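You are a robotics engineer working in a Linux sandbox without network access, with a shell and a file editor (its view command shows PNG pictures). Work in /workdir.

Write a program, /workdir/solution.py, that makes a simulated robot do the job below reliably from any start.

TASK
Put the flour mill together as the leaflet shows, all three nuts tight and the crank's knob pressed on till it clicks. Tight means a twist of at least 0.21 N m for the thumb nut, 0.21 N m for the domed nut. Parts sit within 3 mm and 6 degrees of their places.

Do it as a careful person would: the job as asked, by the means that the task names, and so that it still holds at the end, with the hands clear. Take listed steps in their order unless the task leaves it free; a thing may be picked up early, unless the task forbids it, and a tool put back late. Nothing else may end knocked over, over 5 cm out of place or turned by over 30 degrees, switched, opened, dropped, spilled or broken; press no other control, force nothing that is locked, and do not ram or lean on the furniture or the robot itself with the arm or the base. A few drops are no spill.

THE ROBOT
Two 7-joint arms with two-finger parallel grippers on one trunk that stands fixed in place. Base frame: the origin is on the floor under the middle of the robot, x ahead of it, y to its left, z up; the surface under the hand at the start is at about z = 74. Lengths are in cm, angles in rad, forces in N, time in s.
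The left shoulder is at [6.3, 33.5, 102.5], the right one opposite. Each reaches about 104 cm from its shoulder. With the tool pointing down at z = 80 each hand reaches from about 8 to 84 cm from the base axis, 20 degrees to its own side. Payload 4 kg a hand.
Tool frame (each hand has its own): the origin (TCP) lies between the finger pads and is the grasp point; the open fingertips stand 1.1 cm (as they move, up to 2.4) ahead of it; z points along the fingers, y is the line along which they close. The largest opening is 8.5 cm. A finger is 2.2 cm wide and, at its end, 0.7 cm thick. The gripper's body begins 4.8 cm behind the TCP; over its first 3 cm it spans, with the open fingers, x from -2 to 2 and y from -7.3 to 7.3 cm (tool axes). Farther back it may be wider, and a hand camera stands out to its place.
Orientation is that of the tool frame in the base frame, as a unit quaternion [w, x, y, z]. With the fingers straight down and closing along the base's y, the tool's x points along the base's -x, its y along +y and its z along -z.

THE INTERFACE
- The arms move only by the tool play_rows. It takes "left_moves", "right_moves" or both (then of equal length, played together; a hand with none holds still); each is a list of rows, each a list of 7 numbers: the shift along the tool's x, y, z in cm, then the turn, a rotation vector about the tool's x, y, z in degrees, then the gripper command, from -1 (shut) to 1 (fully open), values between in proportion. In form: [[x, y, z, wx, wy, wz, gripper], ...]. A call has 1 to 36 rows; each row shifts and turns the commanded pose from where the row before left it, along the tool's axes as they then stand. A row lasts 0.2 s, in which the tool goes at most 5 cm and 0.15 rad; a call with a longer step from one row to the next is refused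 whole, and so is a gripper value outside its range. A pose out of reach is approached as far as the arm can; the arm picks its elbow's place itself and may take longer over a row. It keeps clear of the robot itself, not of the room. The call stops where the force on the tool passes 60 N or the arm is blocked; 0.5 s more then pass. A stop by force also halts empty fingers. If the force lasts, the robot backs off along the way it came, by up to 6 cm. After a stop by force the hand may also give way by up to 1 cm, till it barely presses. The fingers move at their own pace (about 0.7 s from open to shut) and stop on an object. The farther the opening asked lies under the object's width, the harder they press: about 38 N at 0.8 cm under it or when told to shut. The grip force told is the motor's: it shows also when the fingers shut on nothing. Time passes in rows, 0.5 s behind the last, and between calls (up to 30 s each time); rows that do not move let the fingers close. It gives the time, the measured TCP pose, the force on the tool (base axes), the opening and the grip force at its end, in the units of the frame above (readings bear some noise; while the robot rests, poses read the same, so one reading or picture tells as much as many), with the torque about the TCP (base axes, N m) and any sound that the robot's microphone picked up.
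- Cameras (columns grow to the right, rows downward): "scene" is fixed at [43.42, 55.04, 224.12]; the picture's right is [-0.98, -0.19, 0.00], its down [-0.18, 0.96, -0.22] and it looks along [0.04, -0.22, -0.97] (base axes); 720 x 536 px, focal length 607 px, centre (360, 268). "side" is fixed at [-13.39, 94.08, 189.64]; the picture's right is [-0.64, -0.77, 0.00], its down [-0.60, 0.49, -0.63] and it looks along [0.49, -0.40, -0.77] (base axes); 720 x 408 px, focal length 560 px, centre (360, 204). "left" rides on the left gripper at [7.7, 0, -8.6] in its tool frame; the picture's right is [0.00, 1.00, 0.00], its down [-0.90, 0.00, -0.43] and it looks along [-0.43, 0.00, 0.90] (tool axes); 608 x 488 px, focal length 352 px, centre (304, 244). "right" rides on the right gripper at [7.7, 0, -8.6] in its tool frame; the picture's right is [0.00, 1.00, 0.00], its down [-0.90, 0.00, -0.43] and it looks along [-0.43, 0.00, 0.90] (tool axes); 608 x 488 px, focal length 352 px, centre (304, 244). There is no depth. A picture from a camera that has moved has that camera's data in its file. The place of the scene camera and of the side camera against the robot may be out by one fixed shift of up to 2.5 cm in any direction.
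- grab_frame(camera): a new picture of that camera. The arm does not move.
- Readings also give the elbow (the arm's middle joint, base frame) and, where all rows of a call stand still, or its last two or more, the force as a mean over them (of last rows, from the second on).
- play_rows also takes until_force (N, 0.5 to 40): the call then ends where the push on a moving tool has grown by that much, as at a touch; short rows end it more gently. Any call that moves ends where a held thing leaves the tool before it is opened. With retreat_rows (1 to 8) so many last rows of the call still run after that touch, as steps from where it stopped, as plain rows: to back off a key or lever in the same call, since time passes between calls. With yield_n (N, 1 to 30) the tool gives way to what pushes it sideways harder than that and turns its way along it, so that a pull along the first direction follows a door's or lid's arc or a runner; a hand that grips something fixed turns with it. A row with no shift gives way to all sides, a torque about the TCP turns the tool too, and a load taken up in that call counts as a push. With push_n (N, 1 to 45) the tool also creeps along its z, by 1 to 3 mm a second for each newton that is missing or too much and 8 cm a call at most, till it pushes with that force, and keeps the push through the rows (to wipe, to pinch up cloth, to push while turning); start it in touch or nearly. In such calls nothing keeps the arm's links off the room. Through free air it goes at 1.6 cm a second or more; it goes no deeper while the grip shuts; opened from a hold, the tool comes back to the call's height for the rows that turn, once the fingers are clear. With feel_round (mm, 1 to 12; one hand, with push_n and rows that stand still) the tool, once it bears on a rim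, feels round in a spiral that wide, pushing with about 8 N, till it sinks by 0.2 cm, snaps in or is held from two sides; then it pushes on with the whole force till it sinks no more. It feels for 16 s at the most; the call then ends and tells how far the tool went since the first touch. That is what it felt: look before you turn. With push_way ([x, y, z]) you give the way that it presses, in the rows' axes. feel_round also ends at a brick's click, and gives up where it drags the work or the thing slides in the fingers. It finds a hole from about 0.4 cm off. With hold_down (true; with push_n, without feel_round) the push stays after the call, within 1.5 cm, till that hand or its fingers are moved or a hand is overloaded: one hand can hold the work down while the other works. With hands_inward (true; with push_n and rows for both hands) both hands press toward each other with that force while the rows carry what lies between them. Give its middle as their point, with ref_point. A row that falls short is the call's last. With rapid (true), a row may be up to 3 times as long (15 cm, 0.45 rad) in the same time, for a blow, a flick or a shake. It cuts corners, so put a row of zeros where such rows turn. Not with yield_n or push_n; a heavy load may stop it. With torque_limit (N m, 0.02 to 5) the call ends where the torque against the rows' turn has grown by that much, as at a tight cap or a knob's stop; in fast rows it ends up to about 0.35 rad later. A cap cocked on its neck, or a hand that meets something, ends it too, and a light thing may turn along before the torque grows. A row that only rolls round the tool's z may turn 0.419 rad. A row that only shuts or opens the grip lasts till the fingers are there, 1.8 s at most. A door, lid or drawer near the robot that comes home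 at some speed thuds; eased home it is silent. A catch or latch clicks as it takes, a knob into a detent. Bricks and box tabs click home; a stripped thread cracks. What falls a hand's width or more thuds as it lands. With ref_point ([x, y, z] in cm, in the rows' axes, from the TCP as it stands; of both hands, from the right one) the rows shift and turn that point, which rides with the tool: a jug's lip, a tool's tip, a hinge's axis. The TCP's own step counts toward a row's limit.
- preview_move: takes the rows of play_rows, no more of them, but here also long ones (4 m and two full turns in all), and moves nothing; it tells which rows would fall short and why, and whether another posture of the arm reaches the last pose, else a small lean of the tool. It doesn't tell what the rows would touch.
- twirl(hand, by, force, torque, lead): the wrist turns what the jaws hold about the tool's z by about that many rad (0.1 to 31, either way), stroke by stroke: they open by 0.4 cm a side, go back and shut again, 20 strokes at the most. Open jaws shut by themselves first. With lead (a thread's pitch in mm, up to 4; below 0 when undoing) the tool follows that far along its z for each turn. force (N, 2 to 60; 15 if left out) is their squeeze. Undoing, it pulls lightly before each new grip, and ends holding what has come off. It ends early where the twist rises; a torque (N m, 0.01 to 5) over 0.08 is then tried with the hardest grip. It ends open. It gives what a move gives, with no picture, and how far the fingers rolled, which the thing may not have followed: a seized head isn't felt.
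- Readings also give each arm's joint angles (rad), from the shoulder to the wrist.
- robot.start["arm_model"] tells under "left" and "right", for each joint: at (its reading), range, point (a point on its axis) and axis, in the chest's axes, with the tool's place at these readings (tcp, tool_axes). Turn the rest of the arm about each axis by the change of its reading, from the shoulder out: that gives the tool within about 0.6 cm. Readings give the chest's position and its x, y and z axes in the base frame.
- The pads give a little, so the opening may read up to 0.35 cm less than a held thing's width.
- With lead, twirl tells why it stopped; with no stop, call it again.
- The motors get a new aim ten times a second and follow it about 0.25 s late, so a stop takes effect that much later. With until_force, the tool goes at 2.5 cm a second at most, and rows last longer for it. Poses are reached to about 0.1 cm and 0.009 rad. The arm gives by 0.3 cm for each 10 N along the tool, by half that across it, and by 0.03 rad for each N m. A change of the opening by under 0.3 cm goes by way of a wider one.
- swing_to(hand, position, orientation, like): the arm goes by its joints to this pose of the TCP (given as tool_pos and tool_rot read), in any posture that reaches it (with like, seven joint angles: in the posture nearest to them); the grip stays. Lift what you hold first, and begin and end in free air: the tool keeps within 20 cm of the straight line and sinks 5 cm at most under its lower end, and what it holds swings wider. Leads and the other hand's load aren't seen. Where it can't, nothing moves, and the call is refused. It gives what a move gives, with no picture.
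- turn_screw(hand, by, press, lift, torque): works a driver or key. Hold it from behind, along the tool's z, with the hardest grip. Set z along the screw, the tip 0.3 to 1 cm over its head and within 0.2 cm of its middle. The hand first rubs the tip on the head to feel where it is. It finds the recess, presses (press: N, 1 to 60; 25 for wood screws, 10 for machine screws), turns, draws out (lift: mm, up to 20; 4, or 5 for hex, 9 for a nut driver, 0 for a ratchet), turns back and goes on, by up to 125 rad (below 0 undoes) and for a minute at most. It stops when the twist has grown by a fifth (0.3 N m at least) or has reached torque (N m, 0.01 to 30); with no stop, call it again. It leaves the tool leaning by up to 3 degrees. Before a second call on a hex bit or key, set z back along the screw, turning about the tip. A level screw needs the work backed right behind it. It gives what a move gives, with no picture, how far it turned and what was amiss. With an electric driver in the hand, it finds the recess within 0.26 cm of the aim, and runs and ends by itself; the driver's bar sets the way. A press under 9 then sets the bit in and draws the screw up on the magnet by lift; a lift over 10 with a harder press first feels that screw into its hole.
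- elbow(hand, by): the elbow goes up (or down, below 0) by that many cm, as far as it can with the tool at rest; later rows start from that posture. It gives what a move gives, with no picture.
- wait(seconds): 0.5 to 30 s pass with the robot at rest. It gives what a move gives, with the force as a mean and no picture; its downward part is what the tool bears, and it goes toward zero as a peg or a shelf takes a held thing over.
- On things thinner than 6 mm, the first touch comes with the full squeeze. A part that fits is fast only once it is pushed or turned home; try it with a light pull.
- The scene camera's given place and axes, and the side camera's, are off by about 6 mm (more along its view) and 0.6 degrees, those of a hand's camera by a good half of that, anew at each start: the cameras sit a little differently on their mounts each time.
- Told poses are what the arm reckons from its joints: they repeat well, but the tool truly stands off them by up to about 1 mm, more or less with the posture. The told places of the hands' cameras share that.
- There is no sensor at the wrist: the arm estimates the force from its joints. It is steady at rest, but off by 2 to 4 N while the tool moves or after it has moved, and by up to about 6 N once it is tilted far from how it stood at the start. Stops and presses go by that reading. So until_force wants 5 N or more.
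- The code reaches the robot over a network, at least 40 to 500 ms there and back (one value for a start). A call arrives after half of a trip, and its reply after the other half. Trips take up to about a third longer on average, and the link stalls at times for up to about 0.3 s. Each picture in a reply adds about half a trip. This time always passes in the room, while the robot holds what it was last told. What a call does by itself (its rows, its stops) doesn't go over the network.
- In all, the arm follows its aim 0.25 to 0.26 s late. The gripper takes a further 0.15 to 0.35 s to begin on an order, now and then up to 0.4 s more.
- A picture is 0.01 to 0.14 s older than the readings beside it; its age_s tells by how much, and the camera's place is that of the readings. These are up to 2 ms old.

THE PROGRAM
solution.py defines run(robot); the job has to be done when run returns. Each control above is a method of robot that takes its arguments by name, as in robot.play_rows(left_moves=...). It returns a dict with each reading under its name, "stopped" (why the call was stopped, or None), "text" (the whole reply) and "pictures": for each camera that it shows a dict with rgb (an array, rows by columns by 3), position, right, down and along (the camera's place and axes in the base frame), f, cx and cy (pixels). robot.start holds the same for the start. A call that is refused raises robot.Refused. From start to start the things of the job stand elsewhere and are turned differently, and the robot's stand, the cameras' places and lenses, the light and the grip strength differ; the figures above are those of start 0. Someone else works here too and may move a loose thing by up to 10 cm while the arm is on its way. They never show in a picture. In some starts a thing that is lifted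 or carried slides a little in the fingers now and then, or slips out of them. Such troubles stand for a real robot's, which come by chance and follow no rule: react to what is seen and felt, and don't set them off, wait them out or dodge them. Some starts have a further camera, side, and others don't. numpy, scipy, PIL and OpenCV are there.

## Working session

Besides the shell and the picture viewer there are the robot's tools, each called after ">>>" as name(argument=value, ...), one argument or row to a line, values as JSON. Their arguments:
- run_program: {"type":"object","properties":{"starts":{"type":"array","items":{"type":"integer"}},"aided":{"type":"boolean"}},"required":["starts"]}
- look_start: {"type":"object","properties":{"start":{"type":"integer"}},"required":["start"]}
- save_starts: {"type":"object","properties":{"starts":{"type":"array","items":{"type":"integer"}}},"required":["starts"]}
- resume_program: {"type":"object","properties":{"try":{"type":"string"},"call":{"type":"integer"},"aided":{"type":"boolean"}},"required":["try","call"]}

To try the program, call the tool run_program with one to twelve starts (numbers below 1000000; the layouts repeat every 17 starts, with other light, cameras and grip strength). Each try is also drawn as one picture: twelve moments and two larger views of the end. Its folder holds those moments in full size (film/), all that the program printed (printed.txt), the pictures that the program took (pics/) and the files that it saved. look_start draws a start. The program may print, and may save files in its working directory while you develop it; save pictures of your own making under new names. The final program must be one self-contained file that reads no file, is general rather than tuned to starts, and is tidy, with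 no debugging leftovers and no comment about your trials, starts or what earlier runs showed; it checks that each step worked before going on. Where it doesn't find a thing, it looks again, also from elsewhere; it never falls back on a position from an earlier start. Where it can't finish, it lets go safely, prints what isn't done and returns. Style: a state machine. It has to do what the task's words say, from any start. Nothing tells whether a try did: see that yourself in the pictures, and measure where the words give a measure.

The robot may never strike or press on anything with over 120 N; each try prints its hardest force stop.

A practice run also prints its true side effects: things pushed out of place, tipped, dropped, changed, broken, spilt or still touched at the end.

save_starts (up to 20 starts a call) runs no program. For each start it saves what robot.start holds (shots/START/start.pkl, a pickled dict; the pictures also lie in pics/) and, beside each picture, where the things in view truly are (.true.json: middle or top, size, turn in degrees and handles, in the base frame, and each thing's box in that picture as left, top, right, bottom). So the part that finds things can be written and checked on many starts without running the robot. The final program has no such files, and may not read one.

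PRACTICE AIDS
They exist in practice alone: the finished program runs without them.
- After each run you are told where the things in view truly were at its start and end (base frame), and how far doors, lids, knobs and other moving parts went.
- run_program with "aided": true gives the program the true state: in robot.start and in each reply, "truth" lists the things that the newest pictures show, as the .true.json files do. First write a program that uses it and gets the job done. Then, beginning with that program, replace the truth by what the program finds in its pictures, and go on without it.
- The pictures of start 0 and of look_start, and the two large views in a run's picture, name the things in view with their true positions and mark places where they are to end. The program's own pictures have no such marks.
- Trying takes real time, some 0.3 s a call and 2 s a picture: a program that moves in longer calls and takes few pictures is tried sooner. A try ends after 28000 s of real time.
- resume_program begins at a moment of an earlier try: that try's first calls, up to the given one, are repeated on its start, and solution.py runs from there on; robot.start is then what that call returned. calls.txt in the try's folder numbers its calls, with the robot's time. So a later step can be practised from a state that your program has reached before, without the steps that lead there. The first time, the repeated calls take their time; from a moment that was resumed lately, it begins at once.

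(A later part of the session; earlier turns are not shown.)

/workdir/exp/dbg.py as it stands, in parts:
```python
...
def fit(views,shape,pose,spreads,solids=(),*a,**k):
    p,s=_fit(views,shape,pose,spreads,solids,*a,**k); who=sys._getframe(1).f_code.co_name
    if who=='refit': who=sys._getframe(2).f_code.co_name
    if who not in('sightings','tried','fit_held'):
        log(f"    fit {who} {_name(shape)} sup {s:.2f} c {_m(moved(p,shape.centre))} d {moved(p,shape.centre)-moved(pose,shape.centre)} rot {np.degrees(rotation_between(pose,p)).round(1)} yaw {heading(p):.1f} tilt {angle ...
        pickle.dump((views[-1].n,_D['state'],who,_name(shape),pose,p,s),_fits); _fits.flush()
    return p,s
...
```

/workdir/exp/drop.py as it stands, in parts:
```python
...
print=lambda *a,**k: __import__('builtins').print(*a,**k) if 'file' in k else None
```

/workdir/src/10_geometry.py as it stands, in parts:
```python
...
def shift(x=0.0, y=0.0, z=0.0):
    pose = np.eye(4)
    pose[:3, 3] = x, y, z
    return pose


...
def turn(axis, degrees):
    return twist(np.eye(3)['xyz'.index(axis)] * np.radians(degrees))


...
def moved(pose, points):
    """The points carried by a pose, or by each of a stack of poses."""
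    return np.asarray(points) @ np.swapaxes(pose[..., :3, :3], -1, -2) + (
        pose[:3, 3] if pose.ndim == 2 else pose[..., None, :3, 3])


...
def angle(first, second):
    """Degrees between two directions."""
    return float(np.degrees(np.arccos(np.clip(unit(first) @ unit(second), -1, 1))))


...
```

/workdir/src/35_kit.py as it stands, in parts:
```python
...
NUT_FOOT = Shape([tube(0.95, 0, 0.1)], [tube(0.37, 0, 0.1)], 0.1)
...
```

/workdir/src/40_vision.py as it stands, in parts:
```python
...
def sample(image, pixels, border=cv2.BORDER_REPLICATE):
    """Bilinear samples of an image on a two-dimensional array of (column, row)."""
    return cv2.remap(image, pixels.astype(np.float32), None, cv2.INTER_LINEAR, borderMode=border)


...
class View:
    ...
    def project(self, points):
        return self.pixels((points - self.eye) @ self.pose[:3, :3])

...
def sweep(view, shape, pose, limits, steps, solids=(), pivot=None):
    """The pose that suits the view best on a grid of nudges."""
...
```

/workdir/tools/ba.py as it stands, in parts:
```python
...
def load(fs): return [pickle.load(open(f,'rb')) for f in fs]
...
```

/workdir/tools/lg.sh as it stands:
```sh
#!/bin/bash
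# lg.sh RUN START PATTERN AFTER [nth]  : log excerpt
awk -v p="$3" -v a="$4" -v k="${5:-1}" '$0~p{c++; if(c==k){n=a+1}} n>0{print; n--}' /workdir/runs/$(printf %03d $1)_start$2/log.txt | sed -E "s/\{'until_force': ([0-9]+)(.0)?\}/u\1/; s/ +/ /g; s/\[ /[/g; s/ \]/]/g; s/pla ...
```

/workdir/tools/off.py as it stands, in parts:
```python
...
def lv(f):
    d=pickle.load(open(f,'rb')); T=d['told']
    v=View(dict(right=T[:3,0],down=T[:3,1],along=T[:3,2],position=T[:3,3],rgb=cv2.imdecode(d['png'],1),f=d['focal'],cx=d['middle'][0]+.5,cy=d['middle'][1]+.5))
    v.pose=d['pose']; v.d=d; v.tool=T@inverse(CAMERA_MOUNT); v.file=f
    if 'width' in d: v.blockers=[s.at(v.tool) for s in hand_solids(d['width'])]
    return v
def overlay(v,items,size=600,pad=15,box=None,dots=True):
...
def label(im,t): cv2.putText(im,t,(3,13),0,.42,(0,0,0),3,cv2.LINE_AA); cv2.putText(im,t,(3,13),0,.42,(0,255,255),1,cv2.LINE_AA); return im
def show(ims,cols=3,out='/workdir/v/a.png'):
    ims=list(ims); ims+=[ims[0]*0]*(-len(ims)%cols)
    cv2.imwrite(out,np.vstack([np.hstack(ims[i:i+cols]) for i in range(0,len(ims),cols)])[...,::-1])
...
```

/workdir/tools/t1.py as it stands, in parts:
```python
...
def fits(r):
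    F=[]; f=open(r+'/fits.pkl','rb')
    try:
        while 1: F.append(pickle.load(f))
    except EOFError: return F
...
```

View /workdir/v/a.png

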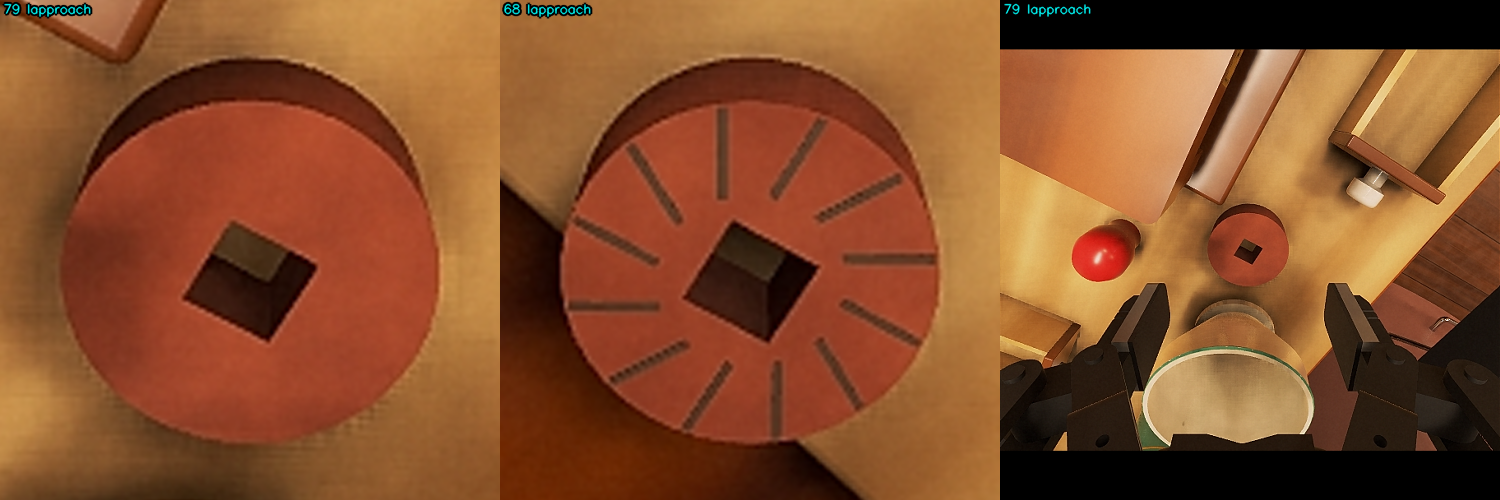

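```bash
cd /workdir; export OMP_NUM_THREADS=1 OPENBLAS_NUM_THREADS=1; cat tools/t1.py | head -20; sed -n 1,221p src/40_vision.py
```

```text
import sys; sys.path.insert(0,'/workdir/tools')
from off import *
def fits(r):
    F=[]; f=open(r+'/fits.pkl','rb')
    try:
        while 1: F.append(pickle.load(f))
    except EOFError: return F
if __name__=='__main__':
  ims=[]
  for s in (27,19,24,25):
    r=f'runs/012_start{s}'; F=[x for x in fits(r) if x[3]=='DOMED_NUT']
    for who in ('measure','inspect_load'):
        x=next(x for x in F if x[2]==who); v=lv(f'{r}/v{x[0]:03d}.pkl')
        ims.append(label(overlay(v,[(DOMED_NUT.shape,x[5],())],260,dots=False),f'{s} {who} {x[6]:.2f}'))
  for n in (30,31,32,33):
    v=lv(f'runs/012_start17/v{n:03d}.pkl'); ims.append(label(overlay(v,[],260,box=(*v.project(np.array([52.2,40.6,80.9])),130)),f'17 v{n}'))
  show(ims,4)


# ---------------------------------------------------------------- pictures and fitting

def sample(image, pixels, border=cv2.BORDER_REPLICATE):
    """Bilinear samples of an image on a two-dimensional array of (column, row)."""
    return cv2.remap(image, pixels.astype(np.float32), None, cv2.INTER_LINEAR, borderMode=border)


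def grain_of(image, faint=1.0):
    """Per pixel, the doubled direction across a crisp edge, of length 0 to 1."""
    def tensor(tones):
        dx, dy = (cv2.Sobel(tones, cv2.CV_32F, i, 1 - i, scale=1 / 8) for i in (1, 0))
        return (dx * dx - dy * dy).sum(2), 2 * (dx * dy).sum(2), (dx * dx + dy * dy).sum(2)

    cos, sin, power = tensor(image)
    crisp = np.maximum(np.sqrt(power) - 0.8 * np.sqrt(tensor(cv2.GaussianBlur(image, (0, 0), 3.5))[2]), 0) ** 2
    weight = crisp / (crisp + faint ** 2) / (power + 1e-6)
    return np.dstack([cos * weight, sin * weight]).astype(np.float32)


class View:
    """A picture with the pose of its camera, and the solids of the hand that blocks part of it."""

    def __init__(self, picture, correction=np.eye(4)):
        axes = np.stack([picture['right'], picture['down'], picture['along']], 1)
        self.told = shift(*picture['position'])
        self.told[:3, :3] = Rotation.from_matrix(axes).as_matrix()
        self.pose = self.told @ correction
        self.rgb, self.focal = picture['rgb'], picture['f']
        self.middle = np.array([picture['cx'], picture['cy']]) - 0.5
        self.limits = np.array(self.rgb.shape[1::-1]) - 1
        self.blockers = []

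    @property
    def eye(self):
        return self.pose[:3, 3]

    @cached_property
    def image(self):
        """The picture with its dark tones spread and its grain smoothed."""
        return cv2.GaussianBlur(100 * np.log(self.rgb.astype(np.float32) + 40), (0, 0), 0.7)

    @cached_property
    def grain(self):
        return grain_of(self.image)

    def coloured(self, colour):
        """A mask of the pixels that have the colour."""
        tones = cv2.cvtColor(cv2.blur(self.rgb, (3, 3)).astype(np.float32) / 255, cv2.COLOR_RGB2HSV)
        tones[..., 0] = (tones[..., 0] + 30) % 360 - 30
        return np.max([cv2.inRange(tones, np.float64(low), np.float64(high)) for low, high in colour], 0)

    def pixels(self, in_camera):
        return self.middle + self.focal * in_camera[..., :2] / np.maximum(in_camera[..., 2:], 0.1)

    def project(self, points):
        return self.pixels((points - self.eye) @ self.pose[:3, :3])

    def shows(self, points, solids=(), margin=3):
        """Which of the points lie in the picture and behind none of the solids."""
        pixels = self.project(points)
        shown = np.all((pixels > margin) & (pixels < self.limits - margin), -1)
        if shown.any():
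            middle = points.mean(0)
            ray, spread = self.eye - middle, np.linalg.norm(points - middle, axis=1).max()
            for solid in [*self.blockers, *solids]:
                offset = solid.pose[:3, 3] - middle
                aside = offset - min(max(offset @ ray / (ray @ ray), 0), 1) * ray
                if aside @ aside < (spread + solid.bulk) ** 2:
                    shown &= ~solid.hides(points, self.eye)
        return shown

    def trace(self, shape, pose, solids=()):
        """The shown outline of a shape at a pose: its own points, their pixels and normals."""
        points, tangents = shape.outline(moved(inverse(pose), self.eye))
        world = moved(pose, points)
        pixels = self.project(world)
        shown = self.shows(world, solids)
        along = unit(self.project(moved(pose, points + 0.01 * tangents)) - pixels)
        return points[shown], pixels[shown], (along[:, ::-1] * [1, -1])[shown]

    def edges_near(self, pixels, normals, reach):
        """For each pixel, the offset along its normal to the likeliest edge, and a trust of 0 to 1."""
        steps = np.arange(-reach - 1.5, reach + 1.6, 0.5)
        lines = pixels[:, None] + steps[:, None] * normals[:, None]
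        aside = (normals[:, ::-1] * [1, -1])[:, None]
        profile = sum(sample(self.image, lines + k * aside) for k in (-1.3, 0, 1.3)) / 3
        slope = np.linalg.norm(profile[:, 2:] - profile[:, :-2], axis=2)
        before, here, after, steps = slope[:, :-2], slope[:, 1:-1], slope[:, 2:], steps[2:-2]
        peaks = np.where((here >= before) & (here > after), here, 0)
        best = (peaks / (peaks + 8) * np.exp(-0.5 * (steps / reach) ** 2)).argmax(1)
        rows = np.arange(len(best))
        before, here, after, peak = (each[rows, best] for each in (before, here, after, peaks))
        offsets = steps[best] + np.clip(0.25 * (after - before) / (2 * here - before - after + 1e-6), -0.3, 0.3)
        grain = sample(self.grain, (pixels + offsets[:, None] * normals)[None])[0]
        return offsets, np.maximum((grain * doubled(normals)).sum(1), 0) ** 2 * (peak > 0)


def doubled(normals):
    return np.c_[normals[:, 0] ** 2 - normals[:, 1] ** 2, 2 * normals[:, 0] * normals[:, 1]]


def adjust(sightings, poses_of, spreads, reaches, start=None):
    """Finds the parameters that lay outlines on the edges in pictures.

    A sighting is (view, shape, solids in the way); poses_of(parameters) gives a pose for each.
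    Returns the parameters and the share of the outlines that is borne out, in their weaker direction.
    """
    spreads = np.array(spreads, float)
    scaled = np.zeros(len(spreads)) if start is None else start / spreads

    def measure(reach):
        found = []
        for (view, shape, solids), pose in zip(sightings, poses_of(scaled * spreads)):
            points, pixels, normals = view.trace(shape, pose, solids)
            offsets, trust = view.edges_near(pixels, normals, reach) if len(points) else np.zeros((2, 0))
            found.append((points, pixels + offsets[:, None] * normals, normals, trust, offsets))
        return found

    def misses(values, found):
        return np.concatenate([((view.project(moved(pose, points)) - edges) * normals).sum(1)
                               for (view, _, _), pose, (points, edges, normals, _, _)
                               in zip(sightings, poses_of(values * spreads), found)])

    for reach in reaches:
        found = measure(reach)
        trust = np.concatenate([each[3] for each in found])
        miss = misses(scaled, found)
        slopes = np.array([misses(scaled + step, found) - miss for step in 1e-3 * np.eye(len(scaled))]) / 1e-3
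        change = np.zeros(len(scaled))
        for tolerance in np.array([0.7, 0.45, 0.3, 0.3]) * reach:
            weighted = slopes * 0.5 * trust / (1 + ((miss + change @ slopes) / tolerance) ** 2) ** 2
            change = -np.linalg.solve(weighted @ slopes.T + np.eye(len(scaled)), weighted @ miss + scaled)
        scaled = scaled + change
    shares, counts = [], []
    for _, _, normals, trust, offsets in measure(2):
        borne = np.sqrt(trust) * np.exp(-0.5 * (offsets / 1.3) ** 2)
        ratio = np.linalg.solve(normals.T @ normals + 0.5 * np.eye(2), normals.T @ (borne[:, None] * normals))
        shares.append(np.sort(np.linalg.eigvals(ratio).real) @ [0.85, 0.15])
        counts.append(len(normals))
    return scaled * spreads, float(np.dot(shares, counts) / max(sum(counts), 20))


def nudged(pose, pivot, values):
    """The pose shifted along and turned about the axes of the pivot."""
    axes, origin = pivot[:3, :3], pivot[:3, 3]
    return shift(*origin + axes @ values[:3]) @ twist(axes @ np.radians(values[3:])) @ shift(*-origin) @ pose


def fit(views, shape, pose, spreads, solids=(), reaches=(6, 4, 2.5, 2), pivot=None):
    """Refines the pose of a shape; returns it with the share of its outline that was seen."""
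    pivot = shift(*moved(pose, shape.centre)) if pivot is None else pivot
    values, support = adjust([(view, shape, solids) for view in views],
                             lambda values: [nudged(pose, pivot, values)] * len(views), spreads, reaches)
    return nudged(pose, pivot, values), support


def fit_square(views, shape, pose, spreads, solids, pivot=None):
    """Like fit, for a round part with a square that may stand at any turn."""
    trials = [fit(views, shape, pose @ turn('z', yaw), spreads, solids, (4, 3, 2), pivot)
              for yaw in (0, 18, -18, 36, -36)]
    return trials[np.argmax([support - 0.025 * bool(rank) for rank, (_, support) in enumerate(trials)])]


def sweep(view, shape, pose, limits, steps, solids=(), pivot=None):
    """The pose that suits the view best on a grid of nudges."""
    pivot = shift(*moved(pose, shape.centre)) if pivot is None else pivot
    points, _, normals = (thinned(each, 150) for each in view.trace(shape, pose, solids))
    if not len(points):
        return pose
    ranges = [np.arange(-(limit // step), limit // step + 1) * step for limit, step in zip(limits, np.repeat(steps, 3))]
    shifts = np.array(list(itertools.product(*ranges[:3])))
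    grain, found = cv2.GaussianBlur(grain_of(view.image, 2.0), (0, 0), 1.5), []
    for turns in itertools.product(*ranges[3:]):
        places = moved(nudged(pose, pivot, [0, 0, 0, *turns]), points) + (shifts @ pivot[:3, :3].T)[:, None]
        match = (sample(grain, view.project(places), cv2.BORDER_CONSTANT) * doubled(normals)).sum(2)
        scores = np.maximum(match, 0).mean(1)
        found.append((scores.max(), *shifts[scores.argmax()], *turns))
    return nudged(pose, pivot, max(found)[1:])


def refit(view, shape, pose, spreads, limits, solids=(), pivot=None):
    """Refines a pose that is most likely right to within `spreads`, but may have changed by up to `limits`."""
    near = fit([view], shape, pose, spreads, solids, (5, 3, 2), pivot)
    guess = sweep(view, shape, pose, limits, (0.1, min(4.0, 15 / shape.size)), solids, pivot)
    wider = np.where(limits, np.maximum(spreads, [0.2, 0.2, 0.2, 3, 3, 3]), spreads)
    far = fit([view], shape, guess, wider, solids, (5, 3, 2, 2), pivot)
    return far if far[1] > near[1] + 0.06 else near


def fit_held(view, kind, pose, pads, solids, is_known):
    """Refines the pose of a part between the pads, where it may have slid, or turned about their axis.

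    The more of a change a fit takes, the better it has to be borne out.
    """
    shape, closing = kind.shape, view.tool[:3, 1]
    across = unit(np.cross(closing, pose[:3, 2] + 0.001 * view.tool[:3, 2]))
    pivot = shift(*pads)
    pivot[:3, :3] = np.c_[across, closing, np.cross(across, closing)]
    spin, flutes = {0: 0.01, 30: 4, 90: 2}.get(kind.period, 0.7), 15 * (kind is DOMED_NUT)
    step, doubt = min(5.0, 24 / shape.size), 0.05 if shape.size > 6.5 else 0.12

    def tried(guess, slide, tilt, handicap):
        found, support = fit([view], shape, guess, (slide, 0.06, slide, 0.3, tilt, spin), solids, (4, 3, 2, 2), pivot)
        return support - handicap, found, support

    def swept(start, limits, steps):
        return sweep(view, shape, start, limits, steps, solids, pivot)

    trials = [tried(pose, 0.07, 0.6, 0),
              tried(swept(pose, (0.41, 0.11, 0.11, 0, 0, flutes), (0.05, 5)), 0.07, 0.6, 0.03),
              tried(swept(pose, (0.31, 0, 0.11, 0, 6, flutes), (0.1, step / 2)), 0.08, 2.5, doubt)]
    trials += [tried(swept(pose @ shift(z=-drop), (0.21, 0, 0.51, 0, 2, 0), (0.1, 1)), 0.2, 1, doubt + 0.02)
               for drop in np.arange(1, shape.high[2] / 3)]
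    trials += [tried(swept(nudged(pose, pivot, [0, 0, 0, 0, tilt, 0]), (1.3, 0, 1.3, 0, 6, flutes / 1.5), (0.1, step)),
                     0.2, 3, doubt + 0.07) for tilt in range(-48, 49, 12)]
    if is_known:
        support = fit([view], shape, pose, np.ones(6), solids, ())[1]
        trials.append((support + 0.04, pose, support))
    return max(trials, key=lambda trial: trial[0])[1:]
```

```bash
cd /workdir; export OMP_NUM_THREADS=1 OPENBLAS_NUM_THREADS=1; cat > tools/t5.py <<'E'
from t1 import *
for r in sorted(glob.glob('runs/01[123]_start*')):
    seen=set()
    for n,st,who,name,p0,p,s in fits(r):
        if name=='LOWER_STONE' and st=='approach' and n not in seen and s>0.4:
            seen.add(n); v=lv(f'{r}/v{n:03d}.pkl')
            face=p if p[2,2]<0 else p@shift(z=1.8)@turn('x',180)
            ring=np.array([moved(face@turn('z',yaw),[[1.6,0,0],[1.8,0,0],[2.0,0,0]]) for yaw in range(360)])
            tones=sample(v.image,v.project(ring)); sp=np.abs(np.fft.rfft(tones[...,0]-tones[...,1],axis=0)).mean(1)/180
            print(r[5:],n,round(s,2),'12:',sp[12].round(1),'24',sp[24].round(1),'others',sp[[10,11,13,14]].mean().round(1),end=' | ')
E
python tools/t5.py
```

```text
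011_start3 39 0.79 12: 7.9 24 4.6 others 0.7 | 011_start4 36 0.75 12: 6.3 24 3.3 others 0.7 | 012_start1 40 0.86 12: 9.3 24 6.1 others 0.2 | 012_start1 43 0.86 12: 6.9 24 4.3 others 0.4 | 012_start19 48 0.85 12: 9.5 24 6.3 others 0.3 | 012_start19 51 0.86 12: 8.0 24 5.3 others 0.2 | 012_start24 41 0.69 12: 9.9 24 6.9 others 0.3 | 012_start24 44 0.88 12: 7.1 24 4.9 others 0.4 | 012_start25 40 0.7 12: 7.3 24 4.2 others 0.5 | 012_start25 43 0.89 12: 6.3 24 4.4 others 0.2 | 012_start26 41 0.87 12: 8.3 24 5.3 others 0.3 | 012_start27 40 0.83 12: 7.6 24 4.0 others 0.5 | 012_start29 39 0.92 12: 9.7 24 6.6 others 0.2 | 012_start3 124 0.85 12: 7.9 24 4.8 others 0.3 | 012_start30 40 0.81 12: 9.0 24 6.3 others 0.4 | 012_start33 68 0.88 12: 8.9 24 5.6 others 0.4 | 013_start10 176 0.74 12: 9.0 24 5.7 others 0.3 | 013_start10 182 0.77 12: 9.0 24 5.6 others 0.3 | 013_start13 68 0.88 12: 9.3 24 5.9 others 0.2 | 013_start13 73 0.89 12: 9.2 24 5.9 others 0.3 | 013_start13 79 0.84 12: 0.2 24 0.1 others 0.2 | 013_start18 76 0.85 12: 9.5 24 6.2 others 0.4 | 013_start18 79 0.85 12: 7.6 24 4.7 others 0.3 | 013_start18 85 0.81 12: 7.2 24 4.5 others 0.3 | 013_start18 148 0.86 12: 7.3 24 4.6 others 0.4 | 
```

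```bash
cd /workdir; export OMP_NUM_THREADS=1 OPENBLAS_NUM_THREADS=1; cat > tools/t6.py <<'E'
from t1 import *
ims=[]; got={}
for r in sorted(glob.glob('runs/013_start*')):
    for n,st,who,name,p0,p,s in fits(r):
        if name in('UPPER_STONE','CASE','WORM','BRIDGE','PILLAR') and st=='approach' and s>0.4:
            d=pickle.load(open(f'{r}/v{n:03d}.pkl','rb')); k=globals()[name]
            T=[t for t in d['truth'] if k.name in t['name'] and np.linalg.norm(np.array(t['centre'])-moved(p,k.shape.centre))<1.5]
            if T:
                key=(name,round(T[0]['tilt']/90))
                if key not in got and key[1]!=1: got[key]=label(overlay(lv(f'{r}/v{n:03d}.pkl'),[(k.shape,p,())],300,dots=False),f"{r[-2:]} v{n} {T[0]['name']} {T[0]['tilt']}")
show([got[k] for k in sorted(got)],5)
E
python tools/t6.py; tools/lg.sh 13 10 "SETBACK set_down thumb" 330 | grep -E "look|seen|move|SETBACK|RESULT|DROP|NUT_FOOT" | awk '/look/{k=$0; sub(/.*call [0-9]+/,"",k); if(k==p)next; p=k} {print}' | sed -E 's/ z \[[^]]*\]//g; s/ d \[.*//' | cut -c1-150 | head -40
```

```text
!! SETBACK set_down thumb nut it is no longer between the fingers
 look v132 call 493 TRUE [-16.39 -0.99 75.9] yaw 153.0 tilt 180 TRUE [1.71 -45.89 74.7] yaw -102.0 tilt 0
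 seen thumb nut 0.65 [-16.5 -1. 75.9] t0 | 0.64 [-16.5 -1. 75.9] t180 | 0.26 [-16.6 -1. 76.5] t90 |
 fit is_other_way_up NUT_FOOT sup 0.60 c [-16.53 -0.97 76.47]
!! SETBACK approach thumb nut it lies the other way up
 seen thumb nut 0.67 [-16.5 -1. 75.9] t0 | 0.64 [-16.5 -1. 75.9] t180 | 0.24 [-16.4 -1. 76.5] t90 |
 fit is_other_way_up NUT_FOOT sup 0.45 c [-16.48 -0.81 76.61]
!! SETBACK approach thumb nut it lies the other way up
 seen thumb nut 0.65 [-16.5 -1. 75.9] t0 | 0.63 [-16.5 -1. 75.9] t180 | 0.25 [-16.5 -1. 76.5] t90 |
 move left cost 9.1 fam (0, 0, 25, 1.15) w 2.75 spin 240 open 5.0 -> (array([-15. , 2. , 75.2]), 0, 0)
 look v147 call 541 TRUE [-16.39 -0.89 81.9] yaw 153.0 tilt 180 TRUE [1.71 -45.89 74.7] yaw -102.0 tilt 0
 look v148 call 543 TRUE [-14.89 2.11 82.] yaw 153.0 tilt 180 TRUE [1.71 -45.89 74.7] yaw -102.0 tilt 0
 look v149 call 550 TRUE [-14.89 2.01 75.9] yaw 153.0 tilt 180 TRUE [1.71 -45.89 74.7] yaw -102.0 tilt 0
 fit is_other_way_up NUT_FOOT sup 0.83 c [-14.83 2.12 76.43]
!! SETBACK approach thumb nut it lies the other way up
 seen thumb nut 0.67 [-15. 2. 75.9] t0 | 0.63 [-14.9 2. 75.9] t180 | 0.26 [-14.8 2. 76.5] t90 |
 fit is_other_way_up NUT_FOOT sup 0.86 c [-14.94 2.07 76.46]
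 move right cost 19.4 fam (1, 0, 55, 0.45) w 2.75 spin 270 open 5.0 -> (array([-15. , -14.71, 76.53]), 90, 90)
 look v155 call 578 TRUE [-14.89 2.01 81.9] yaw 153.0 tilt 180 TRUE [1.71 -45.89 74.7] yaw -102.0 tilt 0
 look v156 call 587 TRUE [-14.89 -13.89 82.7] yaw 1.0 tilt 90 TRUE [1.71 -45.89 74.7] yaw -102.0 tilt 0
 look v157 call 598 TRUE [-14.89 -13.99 76.5] yaw 1.0 tilt 90 TRUE [1.71 -45.89 74.7] yaw -102.0 tilt 0
 move left cost 15.0 fam (0, 0, 55, 0.45) w 2.75 spin 270 open 5.0 -> (array([-15. , 2. , 75.2]), 0, 0)
 look v158 call 604 TRUE [-14.89 -13.89 82.5] yaw 1.0 tilt 90 TRUE [1.71 -45.89 74.7] yaw -102.0 tilt 0
 look v159 call 608 TRUE [-14.89 2.01 81.9] yaw 23.0 tilt 1 TRUE [1.71 -45.89 74.7] yaw -102.0 tilt 0
 look v160 call 615 TRUE [-14.89 2.11 75.9] yaw 23.0 tilt 0 TRUE [1.71 -45.89 74.7] yaw -102.0 tilt 0
 move left cost 2.6 fam (0, 0, 0, 1.15) w 2.75 spin 0 open 5.0 -> None
 look v161 call 621 TRUE [-14.89 2.11 82.] yaw 23.0 tilt 1 TRUE [1.71 -45.89 74.7] yaw -102.0 tilt 0
DROP thumb nut [-9.52 1.38 95.19] 0
 look v162 call 627 TRUE [-19.09 12.71 76.5] yaw -76.0 tilt 90 TRUE [1.71 -45.89 74.7] yaw -102.0 tilt 0
 seen thumb nut 0.43 [-19.1 12.7 76.5] t90 | 0.37 [-14.8 -5.8 78.1] t10 | 0.31 [-14.9 -5.9 78.3] t169 |
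 look v166 call 638 TRUE [-15.09 16.11 78.7] yaw -9.0 tilt 0
 move left cost 5.4 fam (0, 180, 0, 1.15) w 0.35 spin 315 open 2.6 -> (array([-4. , -22. , 75.2]), 0, 0)
 look v167 call 644 TRUE [-14.99 16.11 84.7] yaw -8.0 tilt 0
 look v168 call 649 TRUE [-3.89 -21.89 84.7] yaw -28.0 tilt 0
 look v169 call 659 TRUE [-19.09 12.71 76.5] yaw -76.0 tilt 90 TRUE [1.71 -45.89 74.7] yaw -102.0 tilt 0
 move left cost 18.6 fam (1, 0, 55, 0.45) w 2.75 spin 0 open 5.0 -> (array([-15. , 2.71, 76.53]), -90, 90)
 look v170 call 665 TRUE [-19.09 12.61 82.4] yaw -76.0 tilt 90 TRUE [1.71 -45.89 74.7] yaw -102.0 tilt 0
 look v171 call 668 TRUE [-14.99 2.01 82.5] yaw 2.0 tilt 90 TRUE [1.71 -45.89 74.7] yaw -102.0 tilt 0
 look v172 call 676 TRUE [-14.89 2.01 76.5] yaw 2.0 tilt 90 TRUE [1.71 -45.89 74.7] yaw -102.0 tilt 0
 move left cost 13.6 fam (0, 0, 55, 0.45) w 2.75 spin 0 open 5.0 -> (array([-15. , 2. , 75.2]), 0, 0)
```

View /workdir/v/a.png

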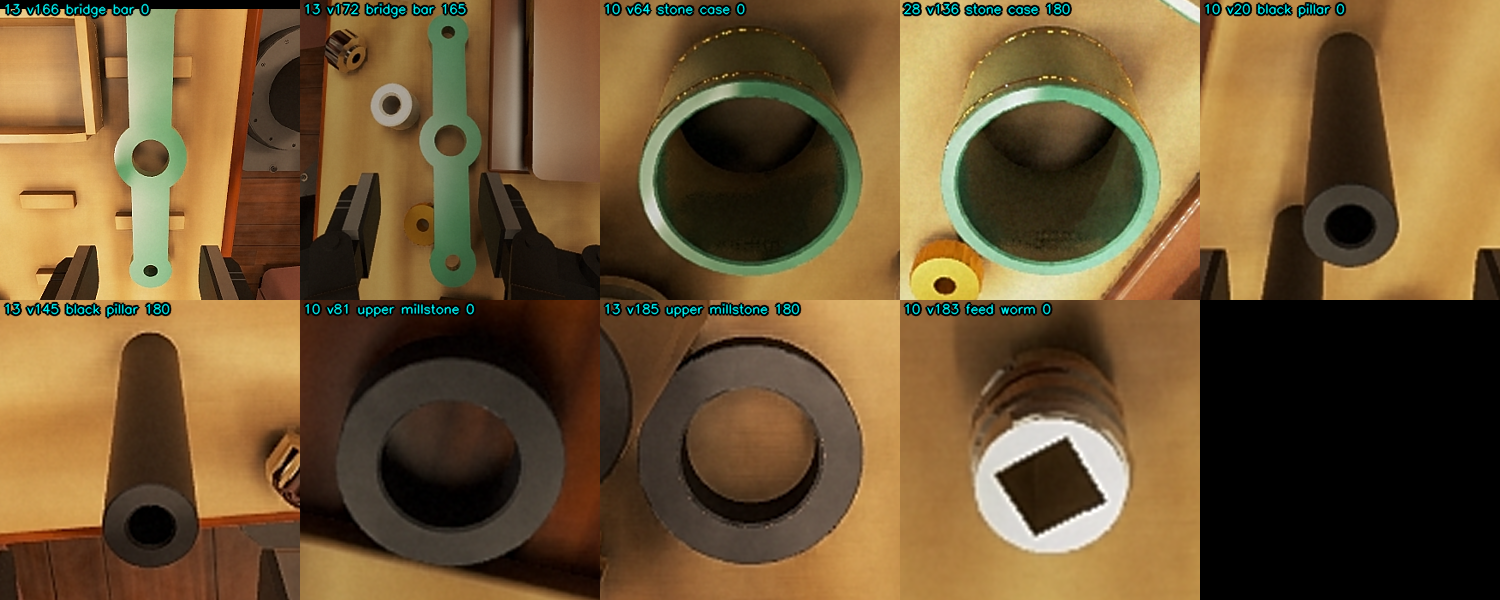

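```bash
cd /workdir; export OMP_NUM_THREADS=1 OPENBLAS_NUM_THREADS=1; cat > tools/t7.py <<'E'
from t1 import *
out={}
for r in sorted(glob.glob('runs/01[23]_start*')):
    best={}
    for n,st,who,name,p0,p,s in fits(r):
        if name in('THUMB_NUT',) and st=='approach' and s>0.3 and s>best.get(n,(0,))[0]: best[n]=(s,p,name)
    for n,(s,p,name) in best.items():
        v=lv(f'{r}/v{n:03d}.pkl'); k=globals()[name]
        T=[t for t in v.d['truth'] if k.name in t['name'] and np.linalg.norm(np.array(t['centre'])-moved(p,k.shape.centre))<1.5]
        if not T or abs(p[2,2])<0.8: continue
        face=p if p[2,2]<0 else p@shift(z=k.shape.high[2])@turn('x',180)
        a=angle(face[:3,3]-v.eye,face[:3,2])
        g=sweep(v,NUT_FOOT,face,(0.7,0.7,0,0,0,0),(0.1,1)); sup=fit([v],NUT_FOOT,g,(0.2,0.2,0.2,8,8,1),(),(4,3,2))[1]
        out.setdefault(round(T[0]['tilt']/90),[]).append(f"{sup:.2f}@{a:.0f}")
for k in out: print(k,*sorted(out[k]))
E
python tools/t7.py
```

```text
0 0.14@26 0.16@25 0.16@26 0.16@26 0.16@27 0.16@27 0.17@26 0.17@26 0.17@26 0.17@26 0.18@25 0.18@26 0.18@26 0.18@26 0.18@26 0.18@27 0.19@25 0.19@26 0.19@26 0.19@26 0.19@27 0.20@27 0.21@25 0.21@25 0.21@25 0.21@26 0.21@26 0.21@26 0.21@26 0.21@27 0.22@25 0.22@26 0.22@26 0.22@26 0.22@27 0.22@27 0.23@26 0.24@25 0.24@26 0.24@28 0.26@25 0.27@25 0.27@26 0.27@27 0.29@16 0.30@15 0.30@16 0.31@15 0.31@27 0.33@15 0.38@8
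2 0.45@51 0.49@8 0.60@8 0.69@1 0.72@13 0.82@25 0.83@25 0.84@13 0.86@14 0.86@23 0.89@13
```

```bash
cd /workdir; f(){ tools/lg.sh 13 $1 "$2" $3 $4 | grep -E "look|seen|move|SETBACK|RESULT|DROP" | awk '/look/{k=$0; sub(/.*call [0-9]+/,"",k); if(k==p||k=="")next; p=k} {print} /RESULT/{exit}' | sed -E 's/ z \[[^]]*\]//g; s/ d \[.*//; s/array//; s/ call [0-9]+//' | cut -c1-130 | head -${5:-30}; echo; }; f 21 "DROP bridge" 900 1 22; f 31 "DROP drawer" 900 1 14;  f 9 "CASE crank" 900 1 22; f 32 "DROP spindle" 900 1 14;  f 28 "DROP spindle" 900 1 10
```

```text
DROP bridge bar [-8.21 -18.94 93.55] 45
 look v69 TRUE [-7.94 -16.14 77.] yaw -60.0 tilt 90
 seen bridge bar 0.54 [-7.9 -16.2 77.] t90 | 0.54 [-7.9 -16.2 77.] t90 | 0.24 [-7.2 -17.5 77.] t90 |
 look v73 TRUE [2.75 -24.44 81.1] yaw -90.0 tilt 0 TRUE [2.75 -31.24 81.1] yaw -90.0 tilt 0
 move left cost 5.5 fam (0, 0, 0, 1.5) w 2.0 spin 60 open 4.2 -> (([0.01, 38. , 75.2]), 0, 0)
 look v74 TRUE [2.75 -24.44 87.] yaw -90.0 tilt 0 TRUE [2.75 -31.24 81.1] yaw -90.0 tilt 0
 look v75 TRUE [-0.12 38.06 87.2] yaw 24.0 tilt 0 TRUE [2.75 -31.24 81.1] yaw -90.0 tilt 0
 move left cost 5.7 fam (0, 0, 0, 1.15) w 2.9 spin 75 open 5.1 -> (([-15. , -14. , 75.2]), 0, 0)
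 move left cost 5.5 fam (0, 0, 0, 1.15) w 2.9 spin 15 open 5.1 -> (([-4. , -30 , 75.2]), 0, 0)
 move left cost 5.2 fam (0, 0, 0, 1.15) w 2.9 spin 15 open 5.1 -> (([-15. , -14. , 75.2]), 0, 0)
 move left cost 5.2 fam (0, 0, 0, 1.15) w 2.9 spin 15 open 5.1 -> (([-4. , -30 , 75.2]), 0, 0)
 move left cost 5.2 fam (0, 0, 0, 1.15) w 2.9 spin 15 open 5.1 -> (([-15. , -14. , 75.2]), 0, 0)
 move left cost 5.5 fam (0, 0, 0, 1.15) w 2.9 spin 315 open 5.1 -> (([-4. , -30 , 75.2]), 0, 0)
 move left cost 5.2 fam (0, 0, 0, 1.15) w 2.9 spin 315 open 5.1 -> (([-15. , -14. , 75.2]), 0, 0)
 move left cost 5.2 fam (0, 0, 0, 1.15) w 2.9 spin 315 open 5.1 -> (([-4. , -30 , 75.2]), 0, 0)
 move left cost 5.2 fam (0, 0, 0, 1.15) w 2.9 spin 315 open 5.1 -> (([-15. , -14. , 75.2]), 0, 0)
 move left cost 5.2 fam (0, 0, 0, 1.15) w 2.9 spin 315 open 5.1 -> (([-4. , -30 , 75.2]), 0, 0)
 move left cost 5.2 fam (0, 0, 0, 1.15) w 2.9 spin 315 open 5.1 -> (([-15. , -14. , 75.2]), 0, 0)
 move left cost 5.3 fam (0, 0, 0, 1.15) w 2.9 spin 315 open 5.1 -> (([-4. , -30 , 75.2]), 0, 0)
 move left cost 5.2 fam (0, 0, 0, 1.15) w 2.9 spin 315 open 5.1 -> (([-15. , -14. , 75.2]), 0, 0)
 move left cost 5.2 fam (0, 0, 0, 1.15) w 2.9 spin 315 open 5.1 -> (([-4. , -30 , 75.2]), 0, 0)
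 move left cost 5.2 fam (0, 0, 0, 1.15) w 2.9 spin 315 open 5.1 -> (([-15. , -14. , 75.2]), 0, 0)

DROP drawer [0.37 13.23 95.11] 1
 look v63 TRUE [-9.95 10.15 77.7] yaw 157.0 tilt 17 TRUE [-11.76 46.05 76.5] yaw -96.0 tilt 14
 seen drawer 0.28 [-10.8 10.6 77.] t180 | 0.27 [-10.2 10.5 77.8] t0 | 0.21 [3.2 37.4 76.9] t180 |
 seen drawer 0.56 [-11.7 46.2 76.4] t14 | 0.49 [-11.7 46.2 76.4] t14 | 0.49 [-10.3 10.4 77.9] t1 |
 seen domed nut 0.41 [-12.3 -12.5 76.4] t0 | 0.38 [-12.3 -12.6 76.2] t10 | 0.38 [-12.3 -12.6 76.2] t10 |
!! SETBACK approach drawer no grasp suits it
 seen drawer 0.55 [-11.7 46.2 76.4] t14 | 0.50 [-10.3 10.3 77.9] t1 | 0.49 [-11.7 46.2 76.4] t14 |
 seen domed nut 0.40 [-12.4 -12.5 76.4] t0 | 0.39 [-12.3 -12.6 76.1] t11 | 0.39 [-12.3 -12.6 76.] t11 |
!! SETBACK approach drawer no grasp suits it
 seen drawer 0.56 [-11.7 46.2 76.4] t14 | 0.50 [-11.7 46.2 76.4] t14 | 0.50 [-10.2 10.3 77.9] t1 |
 seen domed nut 0.39 [-12.2 -12.6 76.1] t8 | 0.39 [-12.4 -12.5 76.4] t0 | 0.38 [-12.2 -12.6 76.1] t9 |
!! SETBACK approach drawer no grasp suits it
 seen drawer 0.56 [-11.7 46.2 76.4] t14 | 0.50 [-11.7 46.2 76.4] t14 | 0.50 [-10.3 10.3 77.9] t1 |
 seen domed nut 0.40 [-12.2 -12.6 75.9] t11 | 0.38 [-12.2 -12.6 76.] t5 | 0.37 [-12.3 -12.5 76.4] t0 |

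 look v55 TRUE [10.03 -21.77 75.1] yaw 90.0 tilt 90
!! SETBACK approach crank it is no longer where it was
 seen crank 0.63 [10.1 -21.9 75.2] t89 | 0.36 [13.3 -20.4 75.3] t91 | 0.35 [12.8 -22.7 75.3] t90 |
 look v60 TRUE [11.63 -21.37 76.2] yaw 61.0 tilt 81
 move left cost 13.2 fam (0, 0, 55, -0.45) w 1.18 spin 345 open 3.4 -> (([-0.05, 28.04, 75.2]), 30, 0)
 look v61 TRUE [11.63 -21.47 82.1] yaw 61.0 tilt 81
 look v62 TRUE [-0.06 28.13 90.8] yaw -150.0 tilt 0
!! SETBACK approach knob the left arm has no clear way
 seen knob 0.49 [9.5 -32.6 75.4] t90 | 0.46 [9.5 -32.6 75.4] t75 | 0.43 [9.5 -32.7 75.4] t91 |
 seen domed nut 0.34 [-5.6 -22.9 76.] t7 | 0.34 [-5.6 -22.9 76.] t7 | 0.33 [-5.6 -23. 76.4] t0 |
 move right cost 17.8 fam (1, 0, 70, 0.45) w 2.9 spin 15 open 5.1 -> (([-16.55, -12.44, 76.64]), -45, 90)
 look v85 TRUE [2.63 -24.47 81.1] yaw -97.0 tilt 0 TRUE [2.62 -31.17 81.1] yaw -90.0 tilt 0
 move left cost 5.9 fam (0, 0, 15, 1.5) w 2.0 spin 330 open 4.2 -> (([-12.04, 38.04, 75.2]), 0, 0)
 look v86 TRUE [2.63 -24.37 87.1] yaw -97.0 tilt 0 TRUE [2.62 -31.17 81.1] yaw -90.0 tilt 0
 look v87 TRUE [-12.06 38.13 87.3] yaw -2.0 tilt 0 TRUE [2.62 -31.17 81.1] yaw -90.0 tilt 0
 look v88 TRUE [-12.06 38.23 81.1] yaw -2.0 tilt 0 TRUE [2.62 -31.17 81.1] yaw -90.0 tilt 0
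 move left cost 5.9 fam (0, 0, 25, 1.5) w 2.0 spin 330 open 4.2 -> (([-8.04, 24.04, 75.2]), 0, 0)
 look v89 TRUE [-12.06 38.23 81.1] yaw -2.0 tilt 0 TRUE [2.72 -31.27 87.1] yaw -97.0 tilt 0
 look v90 TRUE [-12.06 38.23 81.1] yaw -2.0 tilt 0 TRUE [-8.07 24.03 87.1] yaw -27.0 tilt 0
!! SETBACK approach crank no grasp suits it
 look v91 TRUE [10.03 -21.77 75.1] yaw 90.0 tilt 90
 seen crank 0.68 [10.1 -21.9 75.2] t89 | 0.39 [7.8 -21.9 75.2] t90 | 0.37 [9.1 -21.8 75.7] t1 |

DROP spindle [12.9 -11.13 88.77] 45
 look v22 TRUE [-1.88 -12.29 76.] yaw -85.0 tilt 92
 seen spindle 0.34 [-1.8 -12.4 76.] t92 | 0.26 [0.4 -12.2 75.9] t95 | 0.23 [7.1 -4. 76.7] t84 |
 look v26 TRUE [-10.08 -21.79 77.8] yaw -90.0 tilt 0
 move left cost 5.6 fam (0, 0, 0, 1.15) w 1.6 spin 0 open 3.8 -> (([-15. , 27.35, 75.2]), 90, 0)
 look v27 TRUE [-10.08 -21.69 83.7] yaw -90.0 tilt 0
 look v28 TRUE [-15.07 32.01 83.] yaw 90.0 tilt 0
 move left cost 5.4 fam (0, 0, 0, 1.15) w 2.9 spin 345 open 5.1 -> (([-4. , -22. , 75.2]), 0, 0)
 look v32 TRUE [12.62 -17.59 75.3] yaw 91.0 tilt 90
 move left cost 15.8 fam (1, 0, 70, 0.45) w 2.8 spin 0 open 5.0 -> (([-13.45, -14. , 76.56]), -180, 90)
 look v33 TRUE [12.62 -17.49 81.4] yaw 91.0 tilt 90
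 look v34 TRUE [-15.08 -13.89 82.5] yaw -90.0 tilt 89
 look v35 TRUE [-15.08 -13.89 76.5] yaw -90.0 tilt 90
 move left cost 13.4 fam (0, 0, 15, 1.15) w 2.8 spin 0 open 5.0 -> (([-8. , 14. , 75.2]), 0, 0)

DROP spindle [2.31 -14.19 86.48] 0
 look v139 TRUE [2.27 -14.06 84.8] yaw -56.0 tilt 0
 look v142 TRUE [1.38 -9.86 83.7] yaw -52.0 tilt 30
 seen spindle 0.45 [2.3 -14.1 84.8] t0 | 0.45 [2.3 -14.1 84.8] t0 | 0.36 [2.3 -14.1 84.8] t0 |
!! SETBACK approach spindle it is no longer where it was
 seen spindle 0.25 [-3.5 -10.6 85.] t39 | 0.24 [7. -5.5 81.7] t112 | 0.22 [-5.4 -10.5 85.3] t139 |
 seen spindle 0.37 [-18.5 28.4 84.8] t0 | 0.36 [-18.6 28.4 84.8] t1 | 0.32 [-20.2 28.3 84.8] t15 |
 seen domed nut 0.36 [-3.9 -30 76.4] t0 | 0.31 [-3.9 -29.9 76.5] t158 | 0.30 [5.7 -11. 76.6] t90 |
 move left cost 0.3 fam (0, 0, 0, 1.5) w 1.18 spin 255 open 3.4 -> None
 move left cost 0.2 fam (0, 0, 0, 1.5) w 1.18 spin 285 open 3.4 -> None
```

```bash
cd /workdir; cp -r src old/src_ctx7
sed -n 1,139p src/30_shapes.py | grep -n -A22 "class Lathe"; grep -n -A16 "^def clearance" src/*.py; cat tools/ed.py; cat tools/par.sh
```

```text
32:class Lathe:
33-    """A round piece of a shape, given as (height, radius) pairs from the bottom up."""
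34-
35-    def __init__(self, *profile, pose=np.eye(4)):
36-        self.heights, self.radii = np.array(profile, float).T
37-        self.pose, self.back = pose, inverse(pose)
38-        self.walls = [(*low, *high) for low, high in zip(profile, profile[1:]) if high[0] > low[0]]
39-        self.solids = []
40-        for z0, r0, z1, r1 in self.walls:
41-            cuts = np.linspace((z0, r0), (z1, r1), 2 + int(abs(r1 - r0) / 0.7))
42-            self.solids += [post(max(a[1], b[1]), a[0], b[0]).at(pose) for a, b in zip(cuts, cuts[1:])]
43-
44-    def depth(self, points):
45-        x, y, z = np.moveaxis(moved(self.back, points), -1, 0)
46-        return np.minimum(np.interp(z, self.heights, self.radii) - np.hypot(x, y),
47-                          np.minimum(z - self.heights[0], self.heights[-1] - z))
48-
49-    def edges(self, step):
50-        for height, radius in zip(self.heights, self.radii):
51-            angles = 2 * np.pi * spaced(max(2 * np.pi * radius, 16 * step), step)[:, 0]
52-            cos, sin = np.cos(angles), np.sin(angles)
53-            yield (moved(self.pose, np.c_[radius * cos, radius * sin, height + 0 * cos]),
54-                   np.c_[-sin, cos, 0 * cos] @ self.pose[:3, :3].T)
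src/10_geometry.py:137:def clearance(solids, points, radii=0.0, enough=6.0):
src/10_geometry.py-138-    """The least gap, at most `enough`, between the solids and each set of balls."""
src/10_geometry.py-139-    flat = points.reshape(-1, 3)
src/10_geometry.py-140-    reach = enough + np.max(radii)
src/10_geometry.py-141-    low, high = flat.min(0, initial=1e9) - reach, flat.max(0, initial=-1e9) + reach
src/10_geometry.py-142-    least = np.full(points.shape[:-2], float(enough))
src/10_geometry.py-143-    for solid in solids:
src/10_geometry.py-144-        extent, centre = np.abs(solid.pose[:3, :3]) @ solid.half, solid.pose[:3, 3]
src/10_geometry.py-145-        if np.all(centre + extent > low) and np.all(centre - extent < high):
src/10_geometry.py-146-            least = np.minimum(least, (solid.gap(points) - radii).min(-1))
src/10_geometry.py-147-    return least
def edit(f,*pairs):
    s=open(f).read()
    for a,b in pairs:
        assert a in s,(f,a)
        s=s.replace(a,b)
    open(f,'w').write(s)
def between(f,a,b,new):
    s=open(f).read(); i=s.index(a); j=s.index(b,i+1) if b else len(s)
    open(f,'w').write(s[:i]+new+s[j:])
#!/bin/bash
# par.sh tool [flags]: runs the tool on all saved layouts in two processes
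export OMP_NUM_THREADS=1 OPENBLAS_NUM_THREADS=1; t=$1; shift
python tools/$t.py 0 1 2 3 4 5 7 "$@" > /tmp/a.txt 2>&1 & python tools/$t.py 8 9 10 11 13 14 15 "$@" >/tmp/b.txt 2>&1; wait; cat /tmp/a.txt /tmp/b.txt
```

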